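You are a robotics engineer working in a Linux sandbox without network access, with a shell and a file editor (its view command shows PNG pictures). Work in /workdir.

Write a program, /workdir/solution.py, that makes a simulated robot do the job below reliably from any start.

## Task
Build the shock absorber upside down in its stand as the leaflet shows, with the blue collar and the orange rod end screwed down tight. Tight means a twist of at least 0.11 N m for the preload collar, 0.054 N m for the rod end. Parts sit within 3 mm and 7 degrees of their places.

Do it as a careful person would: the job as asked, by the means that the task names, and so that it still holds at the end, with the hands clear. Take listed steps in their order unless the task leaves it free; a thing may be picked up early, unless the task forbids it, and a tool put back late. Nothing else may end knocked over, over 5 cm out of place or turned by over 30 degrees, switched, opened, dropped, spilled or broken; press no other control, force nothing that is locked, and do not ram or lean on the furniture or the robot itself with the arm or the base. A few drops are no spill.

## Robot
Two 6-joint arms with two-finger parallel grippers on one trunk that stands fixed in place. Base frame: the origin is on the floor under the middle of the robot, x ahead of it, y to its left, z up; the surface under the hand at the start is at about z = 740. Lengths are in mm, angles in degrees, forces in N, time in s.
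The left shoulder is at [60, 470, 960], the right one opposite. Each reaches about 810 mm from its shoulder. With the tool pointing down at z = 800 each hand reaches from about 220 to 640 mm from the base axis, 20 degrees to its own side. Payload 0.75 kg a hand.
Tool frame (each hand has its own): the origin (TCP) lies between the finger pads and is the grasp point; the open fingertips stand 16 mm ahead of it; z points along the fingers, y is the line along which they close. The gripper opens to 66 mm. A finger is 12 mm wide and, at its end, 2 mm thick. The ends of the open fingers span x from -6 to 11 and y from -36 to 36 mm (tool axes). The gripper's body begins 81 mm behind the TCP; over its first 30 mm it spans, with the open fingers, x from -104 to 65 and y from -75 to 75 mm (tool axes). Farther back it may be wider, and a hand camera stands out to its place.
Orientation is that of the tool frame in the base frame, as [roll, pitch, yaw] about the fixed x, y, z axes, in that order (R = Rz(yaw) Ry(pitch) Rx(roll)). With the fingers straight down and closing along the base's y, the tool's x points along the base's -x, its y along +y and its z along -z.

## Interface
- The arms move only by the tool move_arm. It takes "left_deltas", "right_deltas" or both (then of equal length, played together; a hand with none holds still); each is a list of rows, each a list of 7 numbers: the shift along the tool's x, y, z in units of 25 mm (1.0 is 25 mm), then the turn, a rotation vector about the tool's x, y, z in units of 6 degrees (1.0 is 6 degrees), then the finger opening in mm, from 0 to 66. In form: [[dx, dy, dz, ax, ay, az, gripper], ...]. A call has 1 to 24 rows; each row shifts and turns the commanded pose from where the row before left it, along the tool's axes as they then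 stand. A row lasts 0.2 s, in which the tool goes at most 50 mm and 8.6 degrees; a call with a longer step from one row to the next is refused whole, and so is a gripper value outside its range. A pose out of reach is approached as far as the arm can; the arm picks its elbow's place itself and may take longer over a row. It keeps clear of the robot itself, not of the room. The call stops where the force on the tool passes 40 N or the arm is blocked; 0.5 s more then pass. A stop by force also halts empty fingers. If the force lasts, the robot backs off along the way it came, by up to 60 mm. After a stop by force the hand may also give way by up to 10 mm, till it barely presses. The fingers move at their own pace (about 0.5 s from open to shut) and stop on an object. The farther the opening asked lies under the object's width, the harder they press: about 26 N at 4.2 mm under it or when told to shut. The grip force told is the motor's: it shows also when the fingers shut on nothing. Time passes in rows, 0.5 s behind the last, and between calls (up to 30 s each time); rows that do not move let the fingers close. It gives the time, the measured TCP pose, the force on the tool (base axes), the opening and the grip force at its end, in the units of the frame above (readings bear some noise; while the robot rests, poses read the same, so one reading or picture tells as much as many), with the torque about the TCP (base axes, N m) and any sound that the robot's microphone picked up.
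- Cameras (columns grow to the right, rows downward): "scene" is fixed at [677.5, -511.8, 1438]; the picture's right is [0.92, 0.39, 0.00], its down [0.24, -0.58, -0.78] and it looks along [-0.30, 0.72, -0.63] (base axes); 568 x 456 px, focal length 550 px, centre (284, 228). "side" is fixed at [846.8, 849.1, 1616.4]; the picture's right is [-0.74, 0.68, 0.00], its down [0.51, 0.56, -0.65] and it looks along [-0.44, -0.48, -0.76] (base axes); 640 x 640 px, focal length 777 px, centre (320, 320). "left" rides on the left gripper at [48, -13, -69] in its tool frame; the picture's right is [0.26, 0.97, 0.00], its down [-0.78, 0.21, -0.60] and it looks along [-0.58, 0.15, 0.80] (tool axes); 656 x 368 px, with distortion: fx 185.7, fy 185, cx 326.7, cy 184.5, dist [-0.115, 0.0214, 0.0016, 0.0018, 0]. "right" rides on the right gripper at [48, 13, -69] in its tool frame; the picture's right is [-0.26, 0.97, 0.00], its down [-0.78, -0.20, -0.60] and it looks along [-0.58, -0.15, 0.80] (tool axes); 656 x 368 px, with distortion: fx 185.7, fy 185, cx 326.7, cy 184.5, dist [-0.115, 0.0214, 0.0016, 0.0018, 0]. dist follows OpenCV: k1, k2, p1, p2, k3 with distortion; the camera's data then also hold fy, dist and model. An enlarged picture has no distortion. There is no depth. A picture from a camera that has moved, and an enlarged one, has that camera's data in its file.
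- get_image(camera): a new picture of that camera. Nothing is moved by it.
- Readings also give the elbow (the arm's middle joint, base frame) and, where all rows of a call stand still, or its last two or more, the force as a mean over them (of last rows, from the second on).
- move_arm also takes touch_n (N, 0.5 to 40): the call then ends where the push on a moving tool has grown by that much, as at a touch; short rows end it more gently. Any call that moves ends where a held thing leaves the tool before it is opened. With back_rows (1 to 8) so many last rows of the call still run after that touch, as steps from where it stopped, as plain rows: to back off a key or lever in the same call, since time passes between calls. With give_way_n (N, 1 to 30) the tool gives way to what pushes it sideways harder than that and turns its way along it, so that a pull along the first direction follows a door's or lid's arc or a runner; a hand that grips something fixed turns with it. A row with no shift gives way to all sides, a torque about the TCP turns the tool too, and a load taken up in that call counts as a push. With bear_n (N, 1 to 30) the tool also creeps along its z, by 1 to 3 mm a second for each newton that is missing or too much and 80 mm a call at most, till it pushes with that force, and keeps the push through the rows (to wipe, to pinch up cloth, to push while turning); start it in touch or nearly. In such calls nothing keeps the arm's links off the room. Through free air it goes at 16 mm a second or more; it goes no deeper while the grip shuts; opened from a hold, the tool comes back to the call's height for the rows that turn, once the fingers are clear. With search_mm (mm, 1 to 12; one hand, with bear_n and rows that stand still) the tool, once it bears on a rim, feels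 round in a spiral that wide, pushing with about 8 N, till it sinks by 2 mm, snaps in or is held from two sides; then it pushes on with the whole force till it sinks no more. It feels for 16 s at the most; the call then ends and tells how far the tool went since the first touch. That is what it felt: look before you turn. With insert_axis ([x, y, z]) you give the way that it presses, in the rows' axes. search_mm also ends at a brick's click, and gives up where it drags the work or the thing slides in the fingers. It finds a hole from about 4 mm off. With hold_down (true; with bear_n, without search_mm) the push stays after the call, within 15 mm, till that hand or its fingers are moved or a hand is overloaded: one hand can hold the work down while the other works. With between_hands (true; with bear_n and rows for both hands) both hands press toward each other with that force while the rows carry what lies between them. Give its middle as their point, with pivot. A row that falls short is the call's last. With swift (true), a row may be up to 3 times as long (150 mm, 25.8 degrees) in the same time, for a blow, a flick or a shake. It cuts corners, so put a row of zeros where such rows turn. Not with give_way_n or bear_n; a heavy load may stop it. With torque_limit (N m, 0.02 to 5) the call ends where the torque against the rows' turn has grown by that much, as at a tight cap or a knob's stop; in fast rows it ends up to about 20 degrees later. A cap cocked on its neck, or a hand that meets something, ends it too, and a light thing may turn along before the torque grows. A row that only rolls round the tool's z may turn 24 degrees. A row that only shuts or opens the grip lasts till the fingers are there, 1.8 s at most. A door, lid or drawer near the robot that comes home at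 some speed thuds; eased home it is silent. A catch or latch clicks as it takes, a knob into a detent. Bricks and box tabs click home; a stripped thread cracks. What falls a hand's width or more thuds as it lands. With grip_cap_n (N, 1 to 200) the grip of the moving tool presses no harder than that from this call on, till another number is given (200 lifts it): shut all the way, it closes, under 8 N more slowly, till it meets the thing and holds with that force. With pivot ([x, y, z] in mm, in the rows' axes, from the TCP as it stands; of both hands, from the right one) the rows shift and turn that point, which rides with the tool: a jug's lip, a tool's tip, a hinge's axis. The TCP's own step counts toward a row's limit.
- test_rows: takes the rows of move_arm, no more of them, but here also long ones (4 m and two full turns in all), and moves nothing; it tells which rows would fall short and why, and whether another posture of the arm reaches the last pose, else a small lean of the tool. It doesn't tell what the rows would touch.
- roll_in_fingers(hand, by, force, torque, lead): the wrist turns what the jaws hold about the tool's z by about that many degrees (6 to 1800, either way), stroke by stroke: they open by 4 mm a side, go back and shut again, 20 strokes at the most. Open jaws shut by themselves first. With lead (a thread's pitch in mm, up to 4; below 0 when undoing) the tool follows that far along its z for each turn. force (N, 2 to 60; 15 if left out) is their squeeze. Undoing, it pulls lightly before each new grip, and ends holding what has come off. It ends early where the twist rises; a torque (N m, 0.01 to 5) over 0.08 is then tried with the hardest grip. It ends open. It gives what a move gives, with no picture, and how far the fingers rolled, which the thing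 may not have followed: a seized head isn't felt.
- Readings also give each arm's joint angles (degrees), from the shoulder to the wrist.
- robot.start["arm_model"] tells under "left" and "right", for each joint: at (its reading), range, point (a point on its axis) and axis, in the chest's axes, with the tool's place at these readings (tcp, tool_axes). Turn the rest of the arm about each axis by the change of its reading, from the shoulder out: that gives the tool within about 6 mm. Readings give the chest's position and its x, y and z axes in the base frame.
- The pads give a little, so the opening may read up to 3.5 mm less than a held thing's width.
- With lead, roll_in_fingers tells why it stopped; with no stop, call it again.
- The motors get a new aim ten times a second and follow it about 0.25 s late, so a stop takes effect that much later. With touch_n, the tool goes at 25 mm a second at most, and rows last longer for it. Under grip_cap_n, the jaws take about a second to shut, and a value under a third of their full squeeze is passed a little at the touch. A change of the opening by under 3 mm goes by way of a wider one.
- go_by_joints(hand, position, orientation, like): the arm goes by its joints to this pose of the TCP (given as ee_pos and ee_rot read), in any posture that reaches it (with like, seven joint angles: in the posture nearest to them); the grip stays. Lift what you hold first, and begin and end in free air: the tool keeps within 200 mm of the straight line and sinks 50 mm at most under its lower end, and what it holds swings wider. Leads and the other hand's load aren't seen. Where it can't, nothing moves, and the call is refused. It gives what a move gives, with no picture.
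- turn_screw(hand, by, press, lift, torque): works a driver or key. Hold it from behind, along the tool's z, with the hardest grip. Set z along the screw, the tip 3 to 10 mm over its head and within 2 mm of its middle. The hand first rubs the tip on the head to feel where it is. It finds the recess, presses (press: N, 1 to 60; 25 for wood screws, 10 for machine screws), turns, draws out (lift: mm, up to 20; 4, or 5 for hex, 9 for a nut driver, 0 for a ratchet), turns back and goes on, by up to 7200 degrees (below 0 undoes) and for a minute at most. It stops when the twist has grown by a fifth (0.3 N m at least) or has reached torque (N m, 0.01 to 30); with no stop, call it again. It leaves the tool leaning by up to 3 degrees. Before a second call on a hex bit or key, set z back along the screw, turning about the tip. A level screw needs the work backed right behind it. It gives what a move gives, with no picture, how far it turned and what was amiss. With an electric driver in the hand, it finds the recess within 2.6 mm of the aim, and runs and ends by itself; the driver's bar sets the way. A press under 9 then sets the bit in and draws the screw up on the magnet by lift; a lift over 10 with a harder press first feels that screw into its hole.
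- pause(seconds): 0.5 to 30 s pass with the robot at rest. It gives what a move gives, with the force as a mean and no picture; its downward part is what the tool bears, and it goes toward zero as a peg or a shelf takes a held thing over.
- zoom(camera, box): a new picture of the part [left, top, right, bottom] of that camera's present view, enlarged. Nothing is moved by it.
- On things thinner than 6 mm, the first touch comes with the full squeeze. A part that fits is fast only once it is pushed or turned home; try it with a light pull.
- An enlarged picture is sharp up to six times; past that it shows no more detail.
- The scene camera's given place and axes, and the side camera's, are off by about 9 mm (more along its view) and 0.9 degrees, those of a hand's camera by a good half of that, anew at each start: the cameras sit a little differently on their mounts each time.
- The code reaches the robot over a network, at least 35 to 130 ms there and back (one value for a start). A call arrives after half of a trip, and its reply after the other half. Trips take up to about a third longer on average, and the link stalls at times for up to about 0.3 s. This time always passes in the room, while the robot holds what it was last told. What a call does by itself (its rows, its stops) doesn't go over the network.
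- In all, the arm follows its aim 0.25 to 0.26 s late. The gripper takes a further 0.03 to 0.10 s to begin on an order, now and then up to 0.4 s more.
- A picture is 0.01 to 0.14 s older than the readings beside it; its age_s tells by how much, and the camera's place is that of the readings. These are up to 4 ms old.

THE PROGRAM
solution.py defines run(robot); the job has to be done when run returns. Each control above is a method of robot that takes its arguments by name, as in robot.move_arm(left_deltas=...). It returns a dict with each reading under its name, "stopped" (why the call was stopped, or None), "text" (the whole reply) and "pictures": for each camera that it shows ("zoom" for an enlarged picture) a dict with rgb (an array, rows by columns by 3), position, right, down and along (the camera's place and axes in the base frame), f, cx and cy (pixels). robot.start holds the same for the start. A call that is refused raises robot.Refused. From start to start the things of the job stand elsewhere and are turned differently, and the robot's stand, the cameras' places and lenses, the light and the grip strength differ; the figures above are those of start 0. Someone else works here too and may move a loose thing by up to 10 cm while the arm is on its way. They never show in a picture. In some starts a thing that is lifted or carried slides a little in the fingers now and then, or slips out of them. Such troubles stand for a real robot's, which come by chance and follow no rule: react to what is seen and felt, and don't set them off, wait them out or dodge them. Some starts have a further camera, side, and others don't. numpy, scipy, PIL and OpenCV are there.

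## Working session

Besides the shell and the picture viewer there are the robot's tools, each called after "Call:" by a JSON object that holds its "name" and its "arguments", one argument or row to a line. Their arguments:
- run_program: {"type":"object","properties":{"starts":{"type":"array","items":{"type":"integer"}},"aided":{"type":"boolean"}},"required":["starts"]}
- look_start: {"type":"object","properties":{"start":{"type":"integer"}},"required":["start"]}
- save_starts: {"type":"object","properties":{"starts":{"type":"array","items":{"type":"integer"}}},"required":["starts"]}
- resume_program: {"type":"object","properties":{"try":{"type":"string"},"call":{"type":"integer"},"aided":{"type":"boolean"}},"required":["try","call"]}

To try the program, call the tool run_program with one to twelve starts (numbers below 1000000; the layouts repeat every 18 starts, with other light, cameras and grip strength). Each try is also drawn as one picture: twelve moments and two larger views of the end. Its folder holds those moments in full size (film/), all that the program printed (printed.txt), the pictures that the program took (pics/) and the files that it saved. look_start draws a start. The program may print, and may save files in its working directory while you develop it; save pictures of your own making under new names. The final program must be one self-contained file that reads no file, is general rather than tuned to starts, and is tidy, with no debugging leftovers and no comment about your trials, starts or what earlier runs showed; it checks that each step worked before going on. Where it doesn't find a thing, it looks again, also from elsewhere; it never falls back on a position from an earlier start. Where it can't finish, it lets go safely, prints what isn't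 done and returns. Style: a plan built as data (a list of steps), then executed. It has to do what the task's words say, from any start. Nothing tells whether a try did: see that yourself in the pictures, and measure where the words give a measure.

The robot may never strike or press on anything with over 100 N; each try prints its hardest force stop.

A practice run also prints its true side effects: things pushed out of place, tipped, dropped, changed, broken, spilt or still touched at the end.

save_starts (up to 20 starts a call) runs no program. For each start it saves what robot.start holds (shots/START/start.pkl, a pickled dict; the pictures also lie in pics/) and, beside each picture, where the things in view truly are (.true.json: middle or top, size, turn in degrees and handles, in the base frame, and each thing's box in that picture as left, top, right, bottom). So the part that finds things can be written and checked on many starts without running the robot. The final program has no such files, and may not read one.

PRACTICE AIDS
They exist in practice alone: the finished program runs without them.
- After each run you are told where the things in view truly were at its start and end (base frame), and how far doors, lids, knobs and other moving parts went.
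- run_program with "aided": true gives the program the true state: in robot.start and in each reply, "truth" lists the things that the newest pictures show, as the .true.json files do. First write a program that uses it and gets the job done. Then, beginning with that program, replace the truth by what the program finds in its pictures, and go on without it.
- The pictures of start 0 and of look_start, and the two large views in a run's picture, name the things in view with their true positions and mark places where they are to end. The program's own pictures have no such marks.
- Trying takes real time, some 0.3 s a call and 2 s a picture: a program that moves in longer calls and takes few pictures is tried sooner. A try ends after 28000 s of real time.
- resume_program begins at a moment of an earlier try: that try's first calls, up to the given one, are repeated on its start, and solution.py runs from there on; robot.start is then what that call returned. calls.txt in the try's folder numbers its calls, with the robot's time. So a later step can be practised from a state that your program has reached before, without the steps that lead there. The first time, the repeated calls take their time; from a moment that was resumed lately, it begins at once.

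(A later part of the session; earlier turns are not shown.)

Call:
{"name": "run_program", "arguments": {
  "starts": [203,207,208,209,210,211,212,213,214,215,216,217]
}}

```text
start 203: the program ran to its end; ended at 1042 s after 655 calls; force stops 0; side effects: none; picture: runs/039_start203/film.png
truly, at the start (base frame, mm): shock stand middle [487.0, 139.0, 755.0], turned -93.0 degrees; shock body middle [539.0, -13.0, 804.0], turned -92.0 degrees; bump stop middle [394.0, 109.0, 745.0], turned 109.0 degrees; coil spring middle [366.0, 7.0, 772.0], turned 95.0 degrees; spring seat middle [443.0, 19.0, 749.0], turned -59.0 degrees; preload collar middle [500.0, -139.0, 750.0], turned -133.0 degrees; rod end middle [350.0, 46.0, 753.0], turned 44.0 degrees; leaflet middle [447.0, 486.0, 873.0], turned -87.0 degrees; spare tailgate middle [643.0, 314.0, 745.0], turned -101.0 degrees; roof hatch middle [643.0, 463.0, 744.0], turned -73.0 degrees; nylon mount block middle [628.0, 572.0, 753.0], turned -109.0 degrees; shock parts holder middle [505.0, -62.0, 751.0], turned -92.0 degrees; spare hood middle [661.0, 150.0, 744.0], turned -77.0 degrees; paint cup middle [750.0, 455.0, 771.0], turned -90.0 degrees; sponge middle [770.0, 240.0, 756.0]; mixing cup middle [750.0, 545.0, 771.0], turned -90.0 degrees
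truly, at the end (base frame, mm): shock stand middle [491.0, 137.0, 755.0], turned -101.0 degrees; shock body middle [491.0, 137.0, 813.0], turned -105.0 degrees; bump stop middle [491.0, 138.0, 832.0], turned 89.0 degrees; coil spring middle [491.0, 138.0, 821.0], turned 109.0 degrees; spring seat middle [491.0, 138.0, 855.0], turned 78.0 degrees; preload collar middle [491.0, 137.0, 785.0], turned 170.0 degrees; rod end middle [491.0, 137.0, 875.0], turned -134.0 degrees; leaflet middle [447.0, 486.0, 873.0], turned -87.0 degrees; temperature dial middle [512.0, -502.0, 816.0], turned to 0.0 degrees (shut 0.0, open 240.0); soldering station switch middle [494.0, -454.0, 762.0], turned to -12.0 degrees (shut -12.0, open 12.0); sandpaper sheet middle [433.0, -496.0, 741.0], its own corners [[456.0, -444.0, 740.0], [377.0, -486.0, 740.0], [410.0, -548.0, 740.0], [489.0, -506.0, 740.0]], 100% lying open; left front truck wheel middle [354.0, -656.0, 793.0], turned to 0.0 degrees (shut 0.0, open 360.0); soldering station middle [617.0, -500.0, 794.0], turned -90.0 degrees
truly, parts that move: soldering station switch turns from -12 (shut) to 12 (open) degrees: -12 at the start, -12 to -12 on the way, -12 at the end; steering wheel turns from -35 (shut) to 35 (open) degrees: -0 at the start, -0 to -0 on the way, -0 at the end; left front truck wheel turns from 0 (shut) to 360 (open) degrees: 0 at the start, 0 to 0 on the way, 0 at the end; throttle lever slides from -22 (shut) to 22 (open) mm: -0 at the start, -0 to -0 on the way, -0 at the end; transmitter power switch turns from -12 (shut) to 12 (open) degrees: -12 at the start, -12 to -12 on the way, -12 at the end; temperature dial turns from 0 (shut) to 240 (open) degrees: 0 at the start, 0 to 0 on the way, 0 at the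 end
put the preload collar on: the preload collar does not lie between the fingers as expected
The shock absorber is built.

start 207: the program ran to its end; ended at 1234 s after 731 calls; force stops 0; side effects: none; picture: runs/039_start207/film.png
truly, at the start (base frame, mm): shock stand middle [502.0, 119.0, 755.0], turned 50.0 degrees; shock body middle [533.0, 1.0, 804.0], turned -93.0 degrees; bump stop middle [444.0, -51.0, 751.0], turned -149.0 degrees; coil spring middle [367.0, -3.0, 772.0], turned 68.0 degrees; spring seat middle [547.0, -181.0, 746.0], turned 172.0 degrees; preload collar middle [478.0, -154.0, 744.0], turned 76.0 degrees; rod end middle [517.0, -80.0, 759.0], turned -102.0 degrees; shock parts holder middle [499.0, -48.0, 751.0], turned -93.0 degrees; throttle lever middle [640.0, -121.0, 796.0], slid to -0.0 (shut -22.0, open 22.0); transmitter power switch middle [628.0, -158.0, 780.0], turned to -12.0 degrees (shut -12.0, open 12.0); steering wheel middle [646.0, -205.0, 789.0], turned to -0.0 degrees (shut -35.0, open 35.0); transmitter battery middle [663.0, -155.0, 786.0], turned -86.0 degrees; radio transmitter middle [657.0, -164.0, 788.0], turned -86.0 degrees; lamp board jig middle [635.0, -10.0, 749.0], turned -90.0 degrees; leaflet middle [449.0, 504.0, 873.0], turned -96.0 degrees; soldering station switch middle [494.0, -454.0, 762.0], turned to -12.0 degrees (shut -12.0, open 12.0)
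truly, at the end (base frame, mm): shock stand middle [508.0, 117.0, 755.0], turned 40.0 degrees; shock body middle [508.0, 117.0, 813.0], turned -142.0 degrees; bump stop middle [507.0, 117.0, 832.0], turned -119.0 degrees; coil spring middle [508.0, 117.0, 821.0], turned 93.0 degrees; spring seat middle [508.0, 117.0, 855.0], turned 134.0 degrees; preload collar middle [508.0, 117.0, 785.0], turned 163.0 degrees; rod end middle [508.0, 117.0, 875.0], turned 55.0 degrees; leaflet middle [449.0, 504.0, 873.0], turned -96.0 degrees; temperature dial middle [512.0, -502.0, 816.0], turned to 0.0 degrees (shut 0.0, open 240.0); soldering station switch middle [494.0, -454.0, 762.0], turned to -12.0 degrees (shut -12.0, open 12.0); sandpaper sheet middle [433.0, -496.0, 741.0], its own corners [[456.0, -444.0, 740.0], [377.0, -486.0, 740.0], [410.0, -548.0, 740.0], [489.0, -506.0, 740.0]], 100% lying open; left front truck wheel middle [354.0, -656.0, 793.0], turned to 0.0 degrees (shut 0.0, open 360.0); soldering station middle [617.0, -500.0, 794.0], turned -90.0 degrees; iron cord middle [584.0, -375.0, 748.0]
truly, parts that move: throttle lever slides from -22 (shut) to 22 (open) mm: -0 at the start, -0 to -0 on the way, -0 at the end; transmitter power switch turns from -12 (shut) to 12 (open) degrees: -12 at the start, -12 to -12 on the way, -12 at the end; steering wheel turns from -35 (shut) to 35 (open) degrees: -0 at the start, -0 to -0 on the way, -0 at the end; soldering station switch turns from -12 (shut) to 12 (open) degrees: -12 at the start, -12 to -12 on the way, -12 at the end; left tow shackle turns from 0 (shut) to 100 (open) degrees: 0 at the start, 0 to 0 on the way, 0 at the end; temperature dial turns from 0 (shut) to 240 (open) degrees: 0 at the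 start, 0 to 0 on the way, 0 at the end; left front truck wheel turns from 0 (shut) to 360 (open) degrees: 0 at the start, 0 to 0 on the way, 0 at the end
The shock absorber is built.

start 208: the program ran to its end; ended at 1007 s after 657 calls; force stops 0; side effects: none; picture: runs/039_start208/film.png
truly, at the start (base frame, mm): shock stand middle [425.0, 242.0, 755.0], turned -173.0 degrees; shock body middle [463.0, 95.0, 804.0], turned -90.0 degrees; bump stop middle [506.0, -76.0, 745.0], turned 117.0 degrees; coil spring middle [518.0, 133.0, 772.0], turned -18.0 degrees; spring seat middle [334.0, 169.0, 746.0], turned 67.0 degrees; preload collar middle [450.0, 146.0, 748.0], turned 65.0 degrees; rod end middle [366.0, -24.0, 753.0], turned -77.0 degrees; shock parts holder middle [431.0, 45.0, 751.0], turned -90.0 degrees; leaflet middle [393.0, 585.0, 873.0], turned -89.0 degrees; spare hood middle [611.0, 251.0, 744.0], turned -77.0 degrees; throttle lever middle [590.0, -21.0, 796.0], slid to -0.0 (shut -22.0, open 22.0); transmitter power switch middle [578.0, -58.0, 780.0], turned to -12.0 degrees (shut -12.0, open 12.0); spare tailgate middle [593.0, 414.0, 745.0], turned -101.0 degrees; steering wheel middle [596.0, -105.0, 789.0], turned to -0.0 degrees (shut -35.0, open 35.0); lamp board jig middle [585.0, 90.0, 749.0], turned -90.0 degrees; transmitter battery middle [613.0, -55.0, 786.0], turned -86.0 degrees
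truly, at the end (base frame, mm): shock stand middle [427.0, 242.0, 755.0], turned -177.0 degrees; shock body middle [427.0, 242.0, 813.0], turned 0.0 degrees; bump stop middle [427.0, 242.0, 832.0], turned -119.0 degrees; coil spring middle [427.0, 241.0, 821.0], turned -28.0 degrees; spring seat middle [427.0, 242.0, 855.0], turned 80.0 degrees; preload collar middle [427.0, 242.0, 785.0], turned 155.0 degrees; rod end middle [427.0, 242.0, 875.0], turned 2.0 degrees; temperature dial middle [462.0, -402.0, 816.0], turned to 0.0 degrees (shut 0.0, open 240.0); leaflet middle [393.0, 585.0, 873.0], turned -89.0 degrees; left front truck wheel middle [304.0, -556.0, 793.0], turned to 0.0 degrees (shut 0.0, open 360.0); soldering station switch middle [444.0, -354.0, 762.0], turned to -12.0 degrees (shut -12.0, open 12.0); sandpaper sheet middle [383.0, -396.0, 741.0], its own corners [[406.0, -344.0, 740.0], [327.0, -386.0, 740.0], [360.0, -448.0, 740.0], [439.0, -406.0, 740.0]], 100% lying open; soldering station middle [567.0, -399.0, 794.0], turned -90.0 degrees; right front truck wheel middle [496.0, -556.0, 793.0], turned to 0.0 degrees (shut 0.0, open 360.0); model truck middle [400.0, -709.0, 834.0], turned -90.0 degrees; truck body shell middle [400.0, -733.0, 892.0], turned -90.0 degrees
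truly, parts that move: throttle lever slides from -22 (shut) to 22 (open) mm: -0 at the start, -0 to -0 on the way, -0 at the end; transmitter power switch turns from -12 (shut) to 12 (open) degrees: -12 at the start, -12 to -12 on the way, -12 at the end; steering wheel turns from -35 (shut) to 35 (open) degrees: -0 at the start, -0 to -0 on the way, -0 at the end; temperature dial turns from 0 (shut) to 240 (open) degrees: 0 at the start, 0 to 0 on the way, 0 at the end; left tow shackle turns from 0 (shut) to 100 (open) degrees: 0 at the start, 0 to 0 on the way, 0 at the end; soldering station switch turns from -12 (shut) to 12 (open) degrees: -12 at the start, -12 to -12 on the way, -12 at the end; left front truck wheel turns from 0 (shut) to 360 (open) degrees: 0 at the start, 0 to 0 on the way, 0 at the end; right front truck wheel turns from 0 (shut) to 360 (open) degrees: 0 at the start, 0 to 0 on the way, 0 at the end
put the bump stop on: the bump stop does not lie between the fingers as expected
The shock absorber is built.

start 209: the program ran to its end; ended at 1786 s after 986 calls; force stops 0; side effects: none; picture: runs/039_start209/film.png
truly, at the start (base frame, mm): shock stand middle [363.0, 130.0, 755.0], turned -123.0 degrees; shock body middle [483.0, -77.0, 804.0], turned -94.0 degrees; bump stop middle [453.0, 190.0, 745.0], turned -49.0 degrees; coil spring middle [491.0, 0.0, 752.0], turned 175.0 degrees; spring seat middle [315.0, -82.0, 746.0], turned 4.0 degrees; preload collar middle [501.0, -205.0, 750.0], turned 99.0 degrees; rod end middle [444.0, -109.0, 759.0], turned 90.0 degrees; leaflet middle [407.0, 448.0, 873.0], turned -96.0 degrees; spare tailgate middle [593.0, 264.0, 745.0], turned -101.0 degrees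; shock parts holder middle [448.0, -125.0, 751.0], turned -94.0 degrees; roof hatch middle [593.0, 413.0, 744.0], turned -73.0 degrees; spare hood middle [611.0, 100.0, 744.0], turned -77.0 degrees; throttle lever middle [590.0, -171.0, 796.0], slid to -0.0 (shut -22.0, open 22.0); nylon mount block middle [578.0, 522.0, 753.0], turned -109.0 degrees; sponge middle [720.0, 190.0, 756.0]; paint cup middle [700.0, 405.0, 771.0], turned -90.0 degrees
truly, at the end (base frame, mm): shock stand middle [364.0, 131.0, 755.0], turned -133.0 degrees; shock body middle [364.0, 131.0, 813.0], turned -137.0 degrees; bump stop middle [364.0, 132.0, 832.0], turned -55.0 degrees; coil spring middle [364.0, 131.0, 821.0], turned 160.0 degrees; spring seat middle [364.0, 132.0, 855.0], turned 96.0 degrees; preload collar middle [364.0, 131.0, 785.0], turned 77.0 degrees; rod end middle [364.0, 131.0, 875.0], turned 133.0 degrees; leaflet middle [407.0, 448.0, 873.0], turned -96.0 degrees; left tow shackle middle [372.0, -610.0, 827.0], turned to 0.0 degrees (shut 0.0, open 100.0); temperature dial middle [462.0, -552.0, 816.0], turned to 0.0 degrees (shut 0.0, open 240.0); right tow shackle middle [428.0, -610.0, 827.0], turned to 0.0 degrees (shut 0.0, open 100.0); sandpaper sheet middle [383.0, -546.0, 741.0], its own corners [[406.0, -494.0, 740.0], [327.0, -536.0, 740.0], [360.0, -598.0, 740.0], [439.0, -556.0, 740.0]], 100% lying open; soldering station middle [567.0, -550.0, 794.0], turned -90.0 degrees; iron cord middle [534.0, -425.0, 748.0]; left front truck wheel middle [304.0, -706.0, 793.0], turned to 0.0 degrees (shut 0.0, open 360.0)
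truly, parts that move: throttle lever slides from -22 (shut) to 22 (open) mm: -0 at the start, -0 to -0 on the way, -0 at the end; transmitter power switch turns from -12 (shut) to 12 (open) degrees: -12 at the start, -12 to -12 on the way, -12 at the end; steering wheel turns from -35 (shut) to 35 (open) degrees: -0 at the start, -0 to -0 on the way, -0 at the end; temperature dial turns from 0 (shut) to 240 (open) degrees: 0 at the start, 0 to 0 on the way, 0 at the end; right tow shackle turns from 0 (shut) to 100 (open) degrees: 0 at the start, 0 to 0 on the way, 0 at the end; left front truck wheel turns from 0 (shut) to 360 (open) degrees: 0 at the start, 0 to 0 on the way, 0 at the end; soldering station switch turns from -12 (shut) to 12 (open) degrees: -12 at the start, -12 to -12 on the way, -12 at the end; left tow shackle turns from 0 (shut) to 100 (open) degrees: 0 at the start, 0 to 0 on the way, 0 at the end
put the shock body into the stand: the shock body is not where it was
put the shock body into the stand: the shock body is not where it was
put the shock body into the stand: cannot find the shock body
put the shock body into the stand: the shock body is not where it was
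The shock absorber is built.

start 210: the program ran to its end; ended at 861 s after 623 calls; force stops 0; side effects: none; picture: runs/039_start210/film.png
truly, at the start (base frame, mm): shock stand middle [455.0, 183.0, 755.0], turned -172.0 degrees; shock body middle [478.0, 29.0, 804.0], turned -91.0 degrees; bump stop middle [333.0, 49.0, 745.0], turned -152.0 degrees; coil spring middle [314.0, -24.0, 772.0], turned -140.0 degrees; spring seat middle [389.0, -69.0, 752.0], turned -27.0 degrees; preload collar middle [362.0, 112.0, 744.0], turned -65.0 degrees; rod end middle [508.0, 90.0, 753.0], turned 162.0 degrees; shock parts holder middle [446.0, -20.0, 751.0], turned -91.0 degrees; throttle lever middle [590.0, -71.0, 796.0], slid to -0.0 (shut -22.0, open 22.0); transmitter power switch middle [578.0, -108.0, 780.0], turned to -12.0 degrees (shut -12.0, open 12.0); steering wheel middle [596.0, -155.0, 789.0], turned to -0.0 degrees (shut -35.0, open 35.0); leaflet middle [392.0, 552.0, 873.0], turned -88.0 degrees; transmitter battery middle [613.0, -105.0, 786.0], turned -86.0 degrees; radio transmitter middle [607.0, -114.0, 788.0], turned -86.0 degrees; spare tailgate middle [593.0, 364.0, 745.0], turned -101.0 degrees; spare hood middle [611.0, 200.0, 744.0], turned -77.0 degrees
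truly, at the end (base frame, mm): shock stand middle [460.0, 181.0, 755.0], turned -177.0 degrees; shock body middle [460.0, 181.0, 813.0], turned 180.0 degrees; bump stop middle [460.0, 181.0, 832.0], turned -128.0 degrees; coil spring middle [459.0, 181.0, 821.0], turned -122.0 degrees; spring seat middle [460.0, 181.0, 855.0], turned -33.0 degrees; preload collar middle [460.0, 181.0, 785.0], turned -81.0 degrees; rod end middle [460.0, 181.0, 875.0], turned 180.0 degrees; left tow shackle middle [372.0, -510.0, 827.0], turned to 0.0 degrees (shut 0.0, open 100.0); right tow shackle middle [428.0, -510.0, 827.0], turned to 0.0 degrees (shut 0.0, open 100.0); leaflet middle [392.0, 552.0, 873.0], turned -88.0 degrees; temperature dial middle [462.0, -452.0, 816.0], turned to 0.0 degrees (shut 0.0, open 240.0); tie rod middle [388.0, -573.0, 806.0], slid to 0.0 (shut -8.0, open 8.0); sandpaper sheet middle [383.0, -446.0, 741.0], its own corners [[406.0, -394.0, 740.0], [327.0, -436.0, 740.0], [360.0, -498.0, 740.0], [439.0, -456.0, 740.0]], 100% lying open; left steering knuckle middle [330.0, -603.0, 795.0], turned to 0.0 degrees (shut -14.0, open 14.0); left front truck wheel middle [304.0, -606.0, 793.0], turned to 0.0 degrees (shut 0.0, open 360.0); soldering station middle [567.0, -450.0, 794.0], turned -90.0 degrees
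truly, parts that move: throttle lever slides from -22 (shut) to 22 (open) mm: -0 at the start, -0 to -0 on the way, -0 at the end; transmitter power switch turns from -12 (shut) to 12 (open) degrees: -12 at the start, -12 to -12 on the way, -12 at the end; steering wheel turns from -35 (shut) to 35 (open) degrees: -0 at the start, -0 to -0 on the way, -0 at the end; temperature dial turns from 0 (shut) to 240 (open) degrees: 0 at the start, 0 to 0 on the way, 0 at the end; left tow shackle turns from 0 (shut) to 100 (open) degrees: 0 at the start, 0 to 0 on the way, 0 at the end; right tow shackle turns from 0 (shut) to 100 (open) degrees: 0 at the start, 0 to 0 on the way, 0 at the end; tie rod slides from -8 (shut) to 8 (open) mm: 0 at the start, 0 to 0 on the way, 0 at the end; left steering knuckle turns from -14 (shut) to 14 (open) degrees: 0 at the start, 0 to 0 on the way, 0 at the end
The shock absorber is built.

start 211: the program ran to its end; ended at 1386 s after 829 calls; force stops 0; side effects: none; picture: runs/039_start211/film.png
truly, at the start (base frame, mm): shock stand middle [465.0, 11.0, 755.0], turned 103.0 degrees; shock body middle [473.0, -102.0, 804.0], turned -90.0 degrees; bump stop middle [449.0, -313.0, 745.0], turned 44.0 degrees; coil spring middle [378.0, 60.0, 772.0], turned -139.0 degrees; spring seat middle [500.0, -318.0, 746.0], turned -4.0 degrees; preload collar middle [322.0, -131.0, 744.0], turned -127.0 degrees; rod end middle [331.0, 1.0, 753.0], turned 168.0 degrees; shock parts holder middle [440.0, -152.0, 751.0], turned -90.0 degrees; throttle lever middle [590.0, -221.0, 796.0], slid to -0.0 (shut -22.0, open 22.0); transmitter power switch middle [578.0, -258.0, 780.0], turned to -12.0 degrees (shut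 -12.0, open 12.0); steering wheel middle [596.0, -305.0, 789.0], turned to -0.0 degrees (shut -35.0, open 35.0); transmitter battery middle [613.0, -255.0, 786.0], turned -86.0 degrees; radio transmitter middle [607.0, -264.0, 788.0], turned -86.0 degrees; lamp board jig middle [585.0, -110.0, 749.0], turned -90.0 degrees; soldering iron middle [652.0, -415.0, 788.0], turned -90.0 degrees; iron cord middle [534.0, -475.0, 748.0]
truly, at the end (base frame, mm): shock stand middle [449.0, 35.0, 755.0], turned 101.0 degrees; shock body middle [449.0, 35.0, 813.0], turned -82.0 degrees; bump stop middle [449.0, 35.0, 832.0], turned 113.0 degrees; coil spring middle [449.0, 35.0, 821.0], turned -117.0 degrees; spring seat middle [449.0, 34.0, 855.0], turned 111.0 degrees; preload collar middle [449.0, 35.0, 785.0], turned -100.0 degrees; rod end middle [449.0, 35.0, 875.0], turned -154.0 degrees; leaflet middle [400.0, 423.0, 873.0], turned -86.0 degrees; temperature dial middle [462.0, -602.0, 816.0], turned to 0.0 degrees (shut 0.0, open 240.0); left tow shackle middle [372.0, -660.0, 827.0], turned to 0.0 degrees (shut 0.0, open 100.0); soldering station switch middle [444.0, -554.0, 762.0], turned to -12.0 degrees (shut -12.0, open 12.0); right tow shackle middle [428.0, -660.0, 827.0], turned to 0.0 degrees (shut 0.0, open 100.0); soldering station middle [567.0, -600.0, 794.0], turned -90.0 degrees; sandpaper sheet middle [383.0, -596.0, 741.0], its own corners [[406.0, -544.0, 740.0], [327.0, -586.0, 740.0], [360.0, -648.0, 740.0], [439.0, -606.0, 740.0]], 100% lying open; iron cord middle [534.0, -475.0, 748.0]; steering wheel middle [596.0, -305.0, 789.0], turned to -0.0 degrees (shut -35.0, open 35.0)
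truly, parts that move: throttle lever slides from -22 (shut) to 22 (open) mm: -0 at the start, -0 to -0 on the way, -0 at the end; transmitter power switch turns from -12 (shut) to 12 (open) degrees: -12 at the start, -12 to -12 on the way, -12 at the end; steering wheel turns from -35 (shut) to 35 (open) degrees: -0 at the start, -0 to -0 on the way, -0 at the end; temperature dial turns from 0 (shut) to 240 (open) degrees: 0 at the start, 0 to 0 on the way, 0 at the end; left tow shackle turns from 0 (shut) to 100 (open) degrees: 0 at the start, 0 to 0 on the way, 0 at the end; soldering station switch turns from -12 (shut) to 12 (open) degrees: -12 at the start, -12 to -12 on the way, -12 at the end; right tow shackle turns from 0 (shut) to 100 (open) degrees: 0 at the start, 0 to 0 on the way, 0 at the end
put the spring seat on: the spring seat is not where it was
The shock absorber is built.

start 212: the program ran to its end; ended at 1195 s after 753 calls; force stops 0; side effects: none; picture: runs/039_start212/film.png
truly, at the start (base frame, mm): shock stand middle [341.0, 84.0, 755.0], turned -82.0 degrees; shock body middle [403.0, -114.0, 804.0], turned -94.0 degrees; bump stop middle [263.0, 14.0, 745.0], turned 31.0 degrees; coil spring middle [412.0, -330.0, 772.0], turned -99.0 degrees; spring seat middle [350.0, -57.0, 746.0], turned -142.0 degrees; preload collar middle [251.0, -195.0, 744.0], turned -1.0 degrees; rod end middle [450.0, -20.0, 753.0], turned 143.0 degrees; shock parts holder middle [367.0, -162.0, 751.0], turned -94.0 degrees; throttle lever middle [540.0, -221.0, 796.0], slid to -0.0 (shut -22.0, open 22.0); leaflet middle [366.0, 366.0, 873.0], turned -91.0 degrees; transmitter power switch middle [528.0, -258.0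, 780.0], turned to -12.0 degrees (shut -12.0, open 12.0); lamp board jig middle [535.0, -110.0, 749.0], turned -90.0 degrees; transmitter battery middle [563.0, -255.0, 786.0], turned -86.0 degrees; steering wheel middle [546.0, -305.0, 789.0], turned to -0.0 degrees (shut -35.0, open 35.0); radio transmitter middle [557.0, -264.0, 788.0], turned -86.0 degrees; lamp lead middle [600.0, -147.0, 744.0]
truly, at the end (base frame, mm): shock stand middle [337.0, 47.0, 755.0], turned -88.0 degrees; shock body middle [337.0, 47.0, 813.0], turned 88.0 degrees; bump stop middle [337.0, 47.0, 832.0], turned -49.0 degrees; coil spring middle [337.0, 47.0, 821.0], turned -86.0 degrees; spring seat middle [336.0, 47.0, 855.0], turned -73.0 degrees; preload collar middle [337.0, 47.0, 785.0], turned 33.0 degrees; rod end middle [337.0, 47.0, 875.0], turned 135.0 degrees; leaflet middle [366.0, 366.0, 873.0], turned -91.0 degrees; temperature dial middle [412.0, -602.0, 816.0], turned to 0.0 degrees (shut 0.0, open 240.0); left tow shackle middle [322.0, -660.0, 827.0], turned to 0.0 degrees (shut 0.0, open 100.0); soldering station switch middle [394.0, -554.0, 762.0], turned to -12.0 degrees (shut -12.0, open 12.0); right tow shackle middle [378.0, -660.0, 827.0], turned to 0.0 degrees (shut 0.0, open 100.0); soldering station middle [517.0, -600.0, 794.0], turned -90.0 degrees; steering wheel middle [546.0, -305.0, 789.0], turned to -0.0 degrees (shut -35.0, open 35.0); iron cord middle [484.0, -475.0, 748.0]; sandpaper sheet middle [333.0, -596.0, 741.0], its own corners [[356.0, -544.0, 740.0], [277.0, -586.0, 740.0], [310.0, -648.0, 740.0], [389.0, -606.0, 740.0]], 100% lying open
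truly, parts that move: throttle lever slides from -22 (shut) to 22 (open) mm: -0 at the start, -0 to -0 on the way, -0 at the end; transmitter power switch turns from -12 (shut) to 12 (open) degrees: -12 at the start, -12 to -12 on the way, -12 at the end; steering wheel turns from -35 (shut) to 35 (open) degrees: -0 at the start, -0 to -0 on the way, -0 at the end; temperature dial turns from 0 (shut) to 240 (open) degrees: 0 at the start, 0 to 0 on the way, 0 at the end; soldering station switch turns from -12 (shut) to 12 (open) degrees: -12 at the start, -12 to -12 on the way, -12 at the end; left tow shackle turns from 0 (shut) to 100 (open) degrees: 0 at the start, 0 to 0 on the way, 0 at the end; right tow shackle turns from 0 (shut) to 100 (open) degrees: 0 at the start, 0 to 0 on the way, 0 at the end
The shock absorber is built.

start 213: the program ran to its end; ended at 974 s after 628 calls; force stops 0; side effects: none; picture: runs/039_start213/film.png
truly, at the start (base frame, mm): shock stand middle [413.0, 109.0, 755.0], turned 108.0 degrees; shock body middle [477.0, -79.0, 804.0], turned -87.0 degrees; bump stop middle [318.0, -102.0, 745.0], turned -12.0 degrees; coil spring middle [519.0, 1.0, 772.0], turned 133.0 degrees; spring seat middle [343.0, -189.0, 746.0], turned 42.0 degrees; preload collar middle [302.0, -8.0, 744.0], turned 153.0 degrees; rod end middle [370.0, -2.0, 753.0], turned -114.0 degrees; shock parts holder middle [448.0, -131.0, 751.0], turned -87.0 degrees; throttle lever middle [590.0, -171.0, 796.0], slid to -0.0 (shut -22.0, open 22.0); transmitter power switch middle [578.0, -208.0, 780.0], turned to -12.0 degrees (shut -12.0, open 12.0); steering wheel middle [596.0, -255.0, 789.0], turned to -0.0 degrees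 (shut -35.0, open 35.0); transmitter battery middle [613.0, -205.0, 786.0], turned -86.0 degrees; radio transmitter middle [607.0, -214.0, 788.0], turned -86.0 degrees; lamp board jig middle [585.0, -60.0, 749.0], turned -90.0 degrees; spare hood middle [611.0, 100.0, 744.0], turned -77.0 degrees; spare tailgate middle [593.0, 264.0, 745.0], turned -101.0 degrees
truly, at the end (base frame, mm): shock stand middle [414.0, 109.0, 755.0], turned 102.0 degrees; shock body middle [414.0, 109.0, 813.0], turned -81.0 degrees; bump stop middle [413.0, 108.0, 832.0], turned 31.0 degrees; coil spring middle [414.0, 109.0, 821.0], turned 115.0 degrees; spring seat middle [414.0, 109.0, 855.0], turned 113.0 degrees; preload collar middle [414.0, 109.0, 785.0], turned 80.0 degrees; rod end middle [414.0, 109.0, 875.0], turned -6.0 degrees; leaflet middle [386.0, 517.0, 873.0], turned -92.0 degrees; left tow shackle middle [372.0, -610.0, 827.0], turned to 0.0 degrees (shut 0.0, open 100.0); temperature dial middle [462.0, -552.0, 816.0], turned to 0.0 degrees (shut 0.0, open 240.0); soldering station switch middle [444.0, -504.0, 762.0], turned to -12.0 degrees (shut -12.0, open 12.0); sandpaper sheet middle [383.0, -546.0, 741.0], its own corners [[406.0, -494.0, 740.0], [327.0, -536.0, 740.0], [360.0, -598.0, 740.0], [439.0, -556.0, 740.0]], 100% lying open; soldering station middle [567.0, -550.0, 794.0], turned -90.0 degrees; iron cord middle [534.0, -425.0, 748.0]; left front truck wheel middle [304.0, -706.0, 793.0], turned to 0.0 degrees (shut 0.0, open 360.0); steering wheel middle [596.0, -255.0, 789.0], turned to -0.0 degrees (shut -35.0, open 35.0)
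truly, parts that move: throttle lever slides from -22 (shut) to 22 (open) mm: -0 at the start, -0 to -0 on the way, -0 at the end; transmitter power switch turns from -12 (shut) to 12 (open) degrees: -12 at the start, -12 to -12 on the way, -12 at the end; steering wheel turns from -35 (shut) to 35 (open) degrees: -0 at the start, -0 to -0 on the way, -0 at the end; temperature dial turns from 0 (shut) to 240 (open) degrees: 0 at the start, 0 to 0 on the way, 0 at the end; soldering station switch turns from -12 (shut) to 12 (open) degrees: -12 at the start, -12 to -12 on the way, -12 at the end; left tow shackle turns from 0 (shut) to 100 (open) degrees: 0 at the start, 0 to 0 on the way, 0 at the end; right tow shackle turns from 0 (shut) to 100 (open) degrees: 0 at the start, 0 to 0 on the way, 0 at the end; left steering knuckle turns from -14 (shut) to 14 (open) degrees: 0 at the start, 0 to 0 on the way, 0 at the end
The shock absorber is built.

start 214: the program ran to its end; ended at 1179 s after 743 calls; force stops 0; side effects: none; picture: runs/039_start214/film.png
truly, at the start (base frame, mm): shock stand middle [381.0, 127.0, 755.0], turned 166.0 degrees; shock body middle [471.0, 0.0, 804.0], turned -86.0 degrees; bump stop middle [362.0, -57.0, 745.0], turned -129.0 degrees; coil spring middle [494.0, -101.0, 778.0], turned 42.0 degrees; spring seat middle [475.0, -198.0, 746.0], turned 152.0 degrees; preload collar middle [491.0, -285.0, 744.0], turned 36.0 degrees; rod end middle [335.0, -170.0, 753.0], turned -102.0 degrees; shock parts holder middle [443.0, -52.0, 751.0], turned -86.0 degrees; throttle lever middle [590.0, -121.0, 796.0], slid to -0.0 (shut -22.0, open 22.0); transmitter power switch middle [578.0, -158.0, 780.0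], turned to -12.0 degrees (shut -12.0, open 12.0); steering wheel middle [596.0, -205.0, 789.0], turned to -0.0 degrees (shut -35.0, open 35.0); transmitter battery middle [613.0, -155.0, 786.0], turned -86.0 degrees; radio transmitter middle [607.0, -164.0, 788.0], turned -86.0 degrees; soldering station switch middle [444.0, -454.0, 762.0], turned to -12.0 degrees (shut -12.0, open 12.0); iron cord middle [534.0, -375.0, 748.0]; lamp board jig middle [585.0, -10.0, 749.0], turned -90.0 degrees
truly, at the end (base frame, mm): shock stand middle [380.0, 129.0, 755.0], turned 159.0 degrees; shock body middle [380.0, 129.0, 813.0], turned -24.0 degrees; bump stop middle [379.0, 128.0, 832.0], turned -114.0 degrees; coil spring middle [379.0, 129.0, 821.0], turned 54.0 degrees; spring seat middle [379.0, 129.0, 855.0], turned 172.0 degrees; preload collar middle [380.0, 129.0, 785.0], turned 33.0 degrees; rod end middle [380.0, 129.0, 875.0], turned -7.0 degrees; leaflet middle [386.0, 475.0, 873.0], turned -92.0 degrees; left tow shackle middle [372.0, -560.0, 827.0], turned to 0.0 degrees (shut 0.0, open 100.0); temperature dial middle [462.0, -502.0, 816.0], turned to 0.0 degrees (shut 0.0, open 240.0); right tow shackle middle [428.0, -560.0, 827.0], turned to 0.0 degrees (shut 0.0, open 100.0); soldering station switch middle [444.0, -454.0, 762.0], turned to -12.0 degrees (shut -12.0, open 12.0); sandpaper sheet middle [383.0, -496.0, 741.0], its own corners [[406.0, -444.0, 740.0], [327.0, -486.0, 740.0], [360.0, -548.0, 740.0], [439.0, -506.0, 740.0]], 100% lying open; soldering station middle [567.0, -500.0, 794.0], turned -90.0 degrees; left front truck wheel middle [304.0, -656.0, 793.0], turned to 0.0 degrees (shut 0.0, open 360.0); iron cord middle [534.0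, -375.0, 748.0]
truly, parts that move: throttle lever slides from -22 (shut) to 22 (open) mm: -0 at the start, -0 to -0 on the way, -0 at the end; transmitter power switch turns from -12 (shut) to 12 (open) degrees: -12 at the start, -12 to -12 on the way, -12 at the end; steering wheel turns from -35 (shut) to 35 (open) degrees: -0 at the start, -0 to -0 on the way, -0 at the end; soldering station switch turns from -12 (shut) to 12 (open) degrees: -12 at the start, -12 to -12 on the way, -12 at the end; left tow shackle turns from 0 (shut) to 100 (open) degrees: 0 at the start, 0 to 0 on the way, 0 at the end; temperature dial turns from 0 (shut) to 240 (open) degrees: 0 at the start, 0 to 0 on the way, 0 at the end; right tow shackle turns from 0 (shut) to 100 (open) degrees: 0 at the start, 0 to 0 on the way, 0 at the end; left front truck wheel turns from 0 (shut) to 360 (open) degrees: 0 at the start, 0 to 0 on the way, 0 at the end
The shock absorber is built.

start 215: the program ran to its end; ended at 937 s after 631 calls; force stops 0; side effects: none; picture: runs/039_start215/film.png
truly, at the start (base frame, mm): shock stand middle [346.0, 226.0, 755.0], turned -167.0 degrees; shock body middle [366.0, -10.0, 804.0], turned -83.0 degrees; bump stop middle [239.0, 42.0, 745.0], turned 61.0 degrees; coil spring middle [270.0, -205.0, 772.0], turned -144.0 degrees; spring seat middle [323.0, 75.0, 746.0], turned 89.0 degrees; preload collar middle [232.0, -50.0, 744.0], turned -9.0 degrees; rod end middle [398.0, 92.0, 753.0], turned -134.0 degrees; shock parts holder middle [341.0, -64.0, 751.0], turned -83.0 degrees; throttle lever middle [490.0, -121.0, 796.0], slid to -0.0 (shut -22.0, open 22.0); lamp board jig middle [485.0, -10.0, 749.0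], turned -90.0 degrees; transmitter power switch middle [478.0, -158.0, 780.0], turned to -12.0 degrees (shut -12.0, open 12.0); transmitter battery middle [513.0, -155.0, 786.0], turned -86.0 degrees; leaflet middle [286.0, 510.0, 873.0], turned -91.0 degrees; radio transmitter middle [507.0, -164.0, 788.0], turned -86.0 degrees; lamp lead middle [550.0, -47.0, 744.0]; print support scrap middle [558.0, 17.0, 747.0], turned -60.0 degrees
truly, at the end (base frame, mm): shock stand middle [363.0, 202.0, 755.0], turned -170.0 degrees; shock body middle [363.0, 202.0, 813.0], turned 7.0 degrees; bump stop middle [363.0, 202.0, 832.0], turned 27.0 degrees; coil spring middle [363.0, 202.0, 821.0], turned -25.0 degrees; spring seat middle [363.0, 202.0, 855.0], turned 80.0 degrees; preload collar middle [363.0, 202.0, 785.0], turned 108.0 degrees; rod end middle [363.0, 202.0, 875.0], turned -20.0 degrees; leaflet middle [286.0, 510.0, 873.0], turned -91.0 degrees; temperature dial middle [362.0, -502.0, 816.0], turned to 0.0 degrees (shut 0.0, open 240.0); left tow shackle middle [272.0, -560.0, 827.0], turned to 0.0 degrees (shut 0.0, open 100.0); soldering station middle [467.0, -500.0, 794.0], turned -90.0 degrees; sandpaper sheet middle [283.0, -496.0, 741.0], its own corners [[306.0, -444.0, 740.0], [227.0, -486.0, 740.0], [260.0, -548.0, 740.0], [339.0, -506.0, 740.0]], 100% lying open; tie rod middle [288.0, -623.0, 806.0], slid to 0.0 (shut -8.0, open 8.0); iron cord middle [434.0, -375.0, 748.0]; soldering iron middle [552.0, -315.0, 788.0], turned -90.0 degrees; left steering knuckle middle [230.0, -653.0, 795.0], turned to 0.0 degrees (shut -14.0, open 14.0)
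truly, parts that move: throttle lever slides from -22 (shut) to 22 (open) mm: -0 at the start, -0 to -0 on the way, -0 at the end; transmitter power switch turns from -12 (shut) to 12 (open) degrees: -12 at the start, -12 to -12 on the way, -12 at the end; steering wheel turns from -35 (shut) to 35 (open) degrees: -0 at the start, -0 to -0 on the way, -0 at the end; temperature dial turns from 0 (shut) to 240 (open) degrees: 0 at the start, 0 to 0 on the way, 0 at the end; right tow shackle turns from 0 (shut) to 100 (open) degrees: 0 at the start, 0 to 0 on the way, 0 at the end; left tow shackle turns from 0 (shut) to 100 (open) degrees: 0 at the start, 0 to 0 on the way, 0 at the end; soldering station switch turns from -12 (shut) to 12 (open) degrees: -12 at the start, -12 to -12 on the way, -12 at the end; tie rod slides from -8 (shut) to 8 (open) mm: 0 at the start, 0 to 0 on the way, 0 at the end
The shock absorber is built.

start 216: the program ran to its end; ended at 1340 s after 814 calls; force stops 0; side effects: none; picture: runs/039_start216/film.png
truly, at the start (base frame, mm): shock stand middle [352.0, 237.0, 755.0], turned 163.0 degrees; shock body middle [413.0, 45.0, 804.0], turned -90.0 degrees; bump stop middle [320.0, -178.0, 745.0], turned -29.0 degrees; coil spring middle [398.0, 115.0, 772.0], turned -135.0 degrees; spring seat middle [316.0, 12.0, 749.0], turned -116.0 degrees; preload collar middle [299.0, 150.0, 744.0], turned 94.0 degrees; rod end middle [458.0, -77.0, 753.0], turned 86.0 degrees; shock parts holder middle [381.0, -5.0, 751.0], turned -90.0 degrees; throttle lever middle [540.0, -71.0, 796.0], slid to -0.0 (shut -22.0, open 22.0); transmitter power switch middle [528.0, -108.0, 780.0], turned to -12.0 degrees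 (shut -12.0, open 12.0); steering wheel middle [546.0, -155.0, 789.0], turned to -0.0 degrees (shut -35.0, open 35.0); transmitter battery middle [563.0, -105.0, 786.0], turned -86.0 degrees; radio transmitter middle [557.0, -114.0, 788.0], turned -86.0 degrees; spare hood middle [561.0, 201.0, 744.0], turned -77.0 degrees; lamp board jig middle [535.0, 40.0, 749.0], turned -90.0 degrees; spare tailgate middle [543.0, 364.0, 745.0], turned -101.0 degrees
truly, at the end (base frame, mm): shock stand middle [349.0, 240.0, 755.0], turned 160.0 degrees; shock body middle [349.0, 240.0, 813.0], turned -24.0 degrees; bump stop middle [349.0, 240.0, 832.0], turned -3.0 degrees; coil spring middle [349.0, 240.0, 821.0], turned -132.0 degrees; spring seat middle [349.0, 240.0, 855.0], turned -170.0 degrees; preload collar middle [349.0, 240.0, 785.0], turned 120.0 degrees; rod end middle [349.0, 240.0, 875.0], turned -173.0 degrees; left tow shackle middle [322.0, -510.0, 827.0], turned to 0.0 degrees (shut 0.0, open 100.0); right tow shackle middle [378.0, -510.0, 827.0], turned to 0.0 degrees (shut 0.0, open 100.0); temperature dial middle [412.0, -452.0, 816.0], turned to 0.0 degrees (shut 0.0, open 240.0); soldering station switch middle [394.0, -404.0, 762.0], turned to -12.0 degrees (shut -12.0, open 12.0); tie rod middle [338.0, -573.0, 806.0], slid to 0.0 (shut -8.0, open 8.0); soldering station middle [517.0, -449.0, 794.0], turned -90.0 degrees; leaflet middle [343.0, 601.0, 873.0], turned -89.0 degrees; sandpaper sheet middle [333.0, -446.0, 741.0], its own corners [[356.0, -394.0, 740.0], [277.0, -436.0, 740.0], [310.0, -498.0, 740.0], [389.0, -456.0, 740.0]], 100% lying open; left steering knuckle middle [280.0, -603.0, 795.0], turned to 0.0 degrees (shut -14.0,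 open 14.0)
truly, parts that move: throttle lever slides from -22 (shut) to 22 (open) mm: -0 at the start, -0 to -0 on the way, -0 at the end; transmitter power switch turns from -12 (shut) to 12 (open) degrees: -12 at the start, -12 to -12 on the way, -12 at the end; steering wheel turns from -35 (shut) to 35 (open) degrees: -0 at the start, -0 to -0 on the way, -0 at the end; temperature dial turns from 0 (shut) to 240 (open) degrees: 0 at the start, 0 to 0 on the way, 0 at the end; soldering station switch turns from -12 (shut) to 12 (open) degrees: -12 at the start, -12 to -12 on the way, -12 at the end; right tow shackle turns from 0 (shut) to 100 (open) degrees: 0 at the start, 0 to 0 on the way, 0 at the end; left tow shackle turns from 0 (shut) to 100 (open) degrees: 0 at the start, 0 to 0 on the way, 0 at the end; tie rod slides from -8 (shut) to 8 (open) mm: 0 at the start, 0 to 0 on the way, 0 at the end
put the shock body into the stand: the left arm was stopped: stopped in row 24 (left hand): the held thing left the tool; the commanded pose is now the measured one
The shock absorber is built.

start 217: the program ran to its end; ended at 1135 s after 745 calls; force stops 0; side effects: none; picture: runs/039_start217/film.png
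truly, at the start (base frame, mm): shock stand middle [459.0, 65.0, 755.0], turned 167.0 degrees; shock body middle [491.0, -60.0, 804.0], turned -93.0 degrees; bump stop middle [413.0, 170.0, 745.0], turned -108.0 degrees; coil spring middle [371.0, -17.0, 753.0], turned -98.0 degrees; spring seat middle [342.0, -277.0, 746.0], turned 93.0 degrees; preload collar middle [326.0, 4.0, 744.0], turned 166.0 degrees; rod end middle [430.0, -110.0, 759.0], turned -109.0 degrees; shock parts holder middle [456.0, -108.0, 751.0], turned -93.0 degrees; spare hood middle [611.0, 100.0, 744.0], turned -77.0 degrees; throttle lever middle [590.0, -171.0, 796.0], slid to -0.0 (shut -22.0, open 22.0); transmitter power switch middle [578.0, -208.0, 780.0], turned to -12.0 degrees (shut -12.0, open 12.0); spare tailgate middle [593.0, 264.0, 745.0], turned -101.0 degrees; lamp board jig middle [585.0, -60.0, 749.0], turned -90.0 degrees; steering wheel middle [596.0, -255.0, 789.0], turned to -0.0 degrees (shut -35.0, open 35.0); transmitter battery middle [613.0, -205.0, 786.0], turned -86.0 degrees; radio transmitter middle [607.0, -214.0, 788.0], turned -86.0 degrees
truly, at the end (base frame, mm): shock stand middle [463.0, 63.0, 755.0], turned 163.0 degrees; shock body middle [463.0, 63.0, 813.0], turned -20.0 degrees; bump stop middle [463.0, 63.0, 832.0], turned 143.0 degrees; coil spring middle [463.0, 63.0, 821.0], turned 129.0 degrees; spring seat middle [463.0, 63.0, 855.0], turned 93.0 degrees; preload collar middle [463.0, 63.0, 785.0], turned 176.0 degrees; rod end middle [463.0, 63.0, 875.0], turned 56.0 degrees; leaflet middle [421.0, 516.0, 873.0], turned -89.0 degrees; temperature dial middle [462.0, -552.0, 816.0], turned to 0.0 degrees (shut 0.0, open 240.0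); soldering station switch middle [444.0, -504.0, 762.0], turned to -12.0 degrees (shut -12.0, open 12.0); sandpaper sheet middle [383.0, -546.0, 741.0], its own corners [[406.0, -494.0, 740.0], [327.0, -536.0, 740.0], [360.0, -598.0, 740.0], [439.0, -556.0, 740.0]], 100% lying open; soldering station middle [567.0, -550.0, 794.0], turned -90.0 degrees; iron cord middle [534.0, -425.0, 748.0]; left front truck wheel middle [304.0, -706.0, 793.0], turned to 0.0 degrees (shut 0.0, open 360.0); steering wheel middle [596.0, -255.0, 789.0], turned to -0.0 degrees (shut -35.0, open 35.0); soldering iron middle [652.0, -365.0, 788.0], turned -90.0 degrees
truly, parts that move: throttle lever slides from -22 (shut) to 22 (open) mm: -0 at the start, -0 to -0 on the way, -0 at the end; transmitter power switch turns from -12 (shut) to 12 (open) degrees: -12 at the start, -12 to -12 on the way, -12 at the end; steering wheel turns from -35 (shut) to 35 (open) degrees: -0 at the start, -0 to -0 on the way, -0 at the end; temperature dial turns from 0 (shut) to 240 (open) degrees: 0 at the start, 0 to 0 on the way, 0 at the end; soldering station switch turns from -12 (shut) to 12 (open) degrees: -12 at the start, -12 to -12 on the way, -12 at the end; left front truck wheel turns from 0 (shut) to 360 (open) degrees: 0 at the start, 0 to 0 on the way, 0 at the end
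The shock absorber is built.
```

```bash
cd /workdir && cmp solution.py snap/final038.py && echo same && wc -l solution.py && ls runs | grep 039 && ls runs/039_start209 && grep -n "open(\|truth\|import " solution.py
```

```text
same
2006 solution.py
039_start203
039_start207
039_start208
039_start209
039_start210
039_start211
039_start212
039_start213
039_start214
039_start215
039_start216
039_start217
calls.txt
film
film.png
pics
printed.txt
solution.py
10:from copy import copy
11:from dataclasses import dataclass, replace
12:from itertools import product
14:import cv2
15:import numpy as np
16:from scipy.ndimage import maximum_filter
17:from scipy.optimize import least_squares
18:from scipy.spatial.transform import Rotation
```

```bash
cd /workdir && for d in runs/039_start*; do echo "== $d"; cat $d/printed.txt | tail -n 25; done
```

```text
== runs/039_start203
put the preload collar on: the preload collar does not lie between the fingers as expected
The shock absorber is built.
== runs/039_start207
The shock absorber is built.
== runs/039_start208
put the bump stop on: the bump stop does not lie between the fingers as expected
The shock absorber is built.
== runs/039_start209
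put the shock body into the stand: the shock body is not where it was
put the shock body into the stand: the shock body is not where it was
put the shock body into the stand: cannot find the shock body
put the shock body into the stand: the shock body is not where it was
The shock absorber is built.
== runs/039_start210
The shock absorber is built.
== runs/039_start211
put the spring seat on: the spring seat is not where it was
The shock absorber is built.
== runs/039_start212
The shock absorber is built.
== runs/039_start213
The shock absorber is built.
== runs/039_start214
The shock absorber is built.
== runs/039_start215
The shock absorber is built.
== runs/039_start216
put the shock body into the stand: the left arm was stopped: stopped in row 24 (left hand): the held thing left the tool; the commanded pose is now the measured one
The shock absorber is built.
== runs/039_start217
The shock absorber is built.
```

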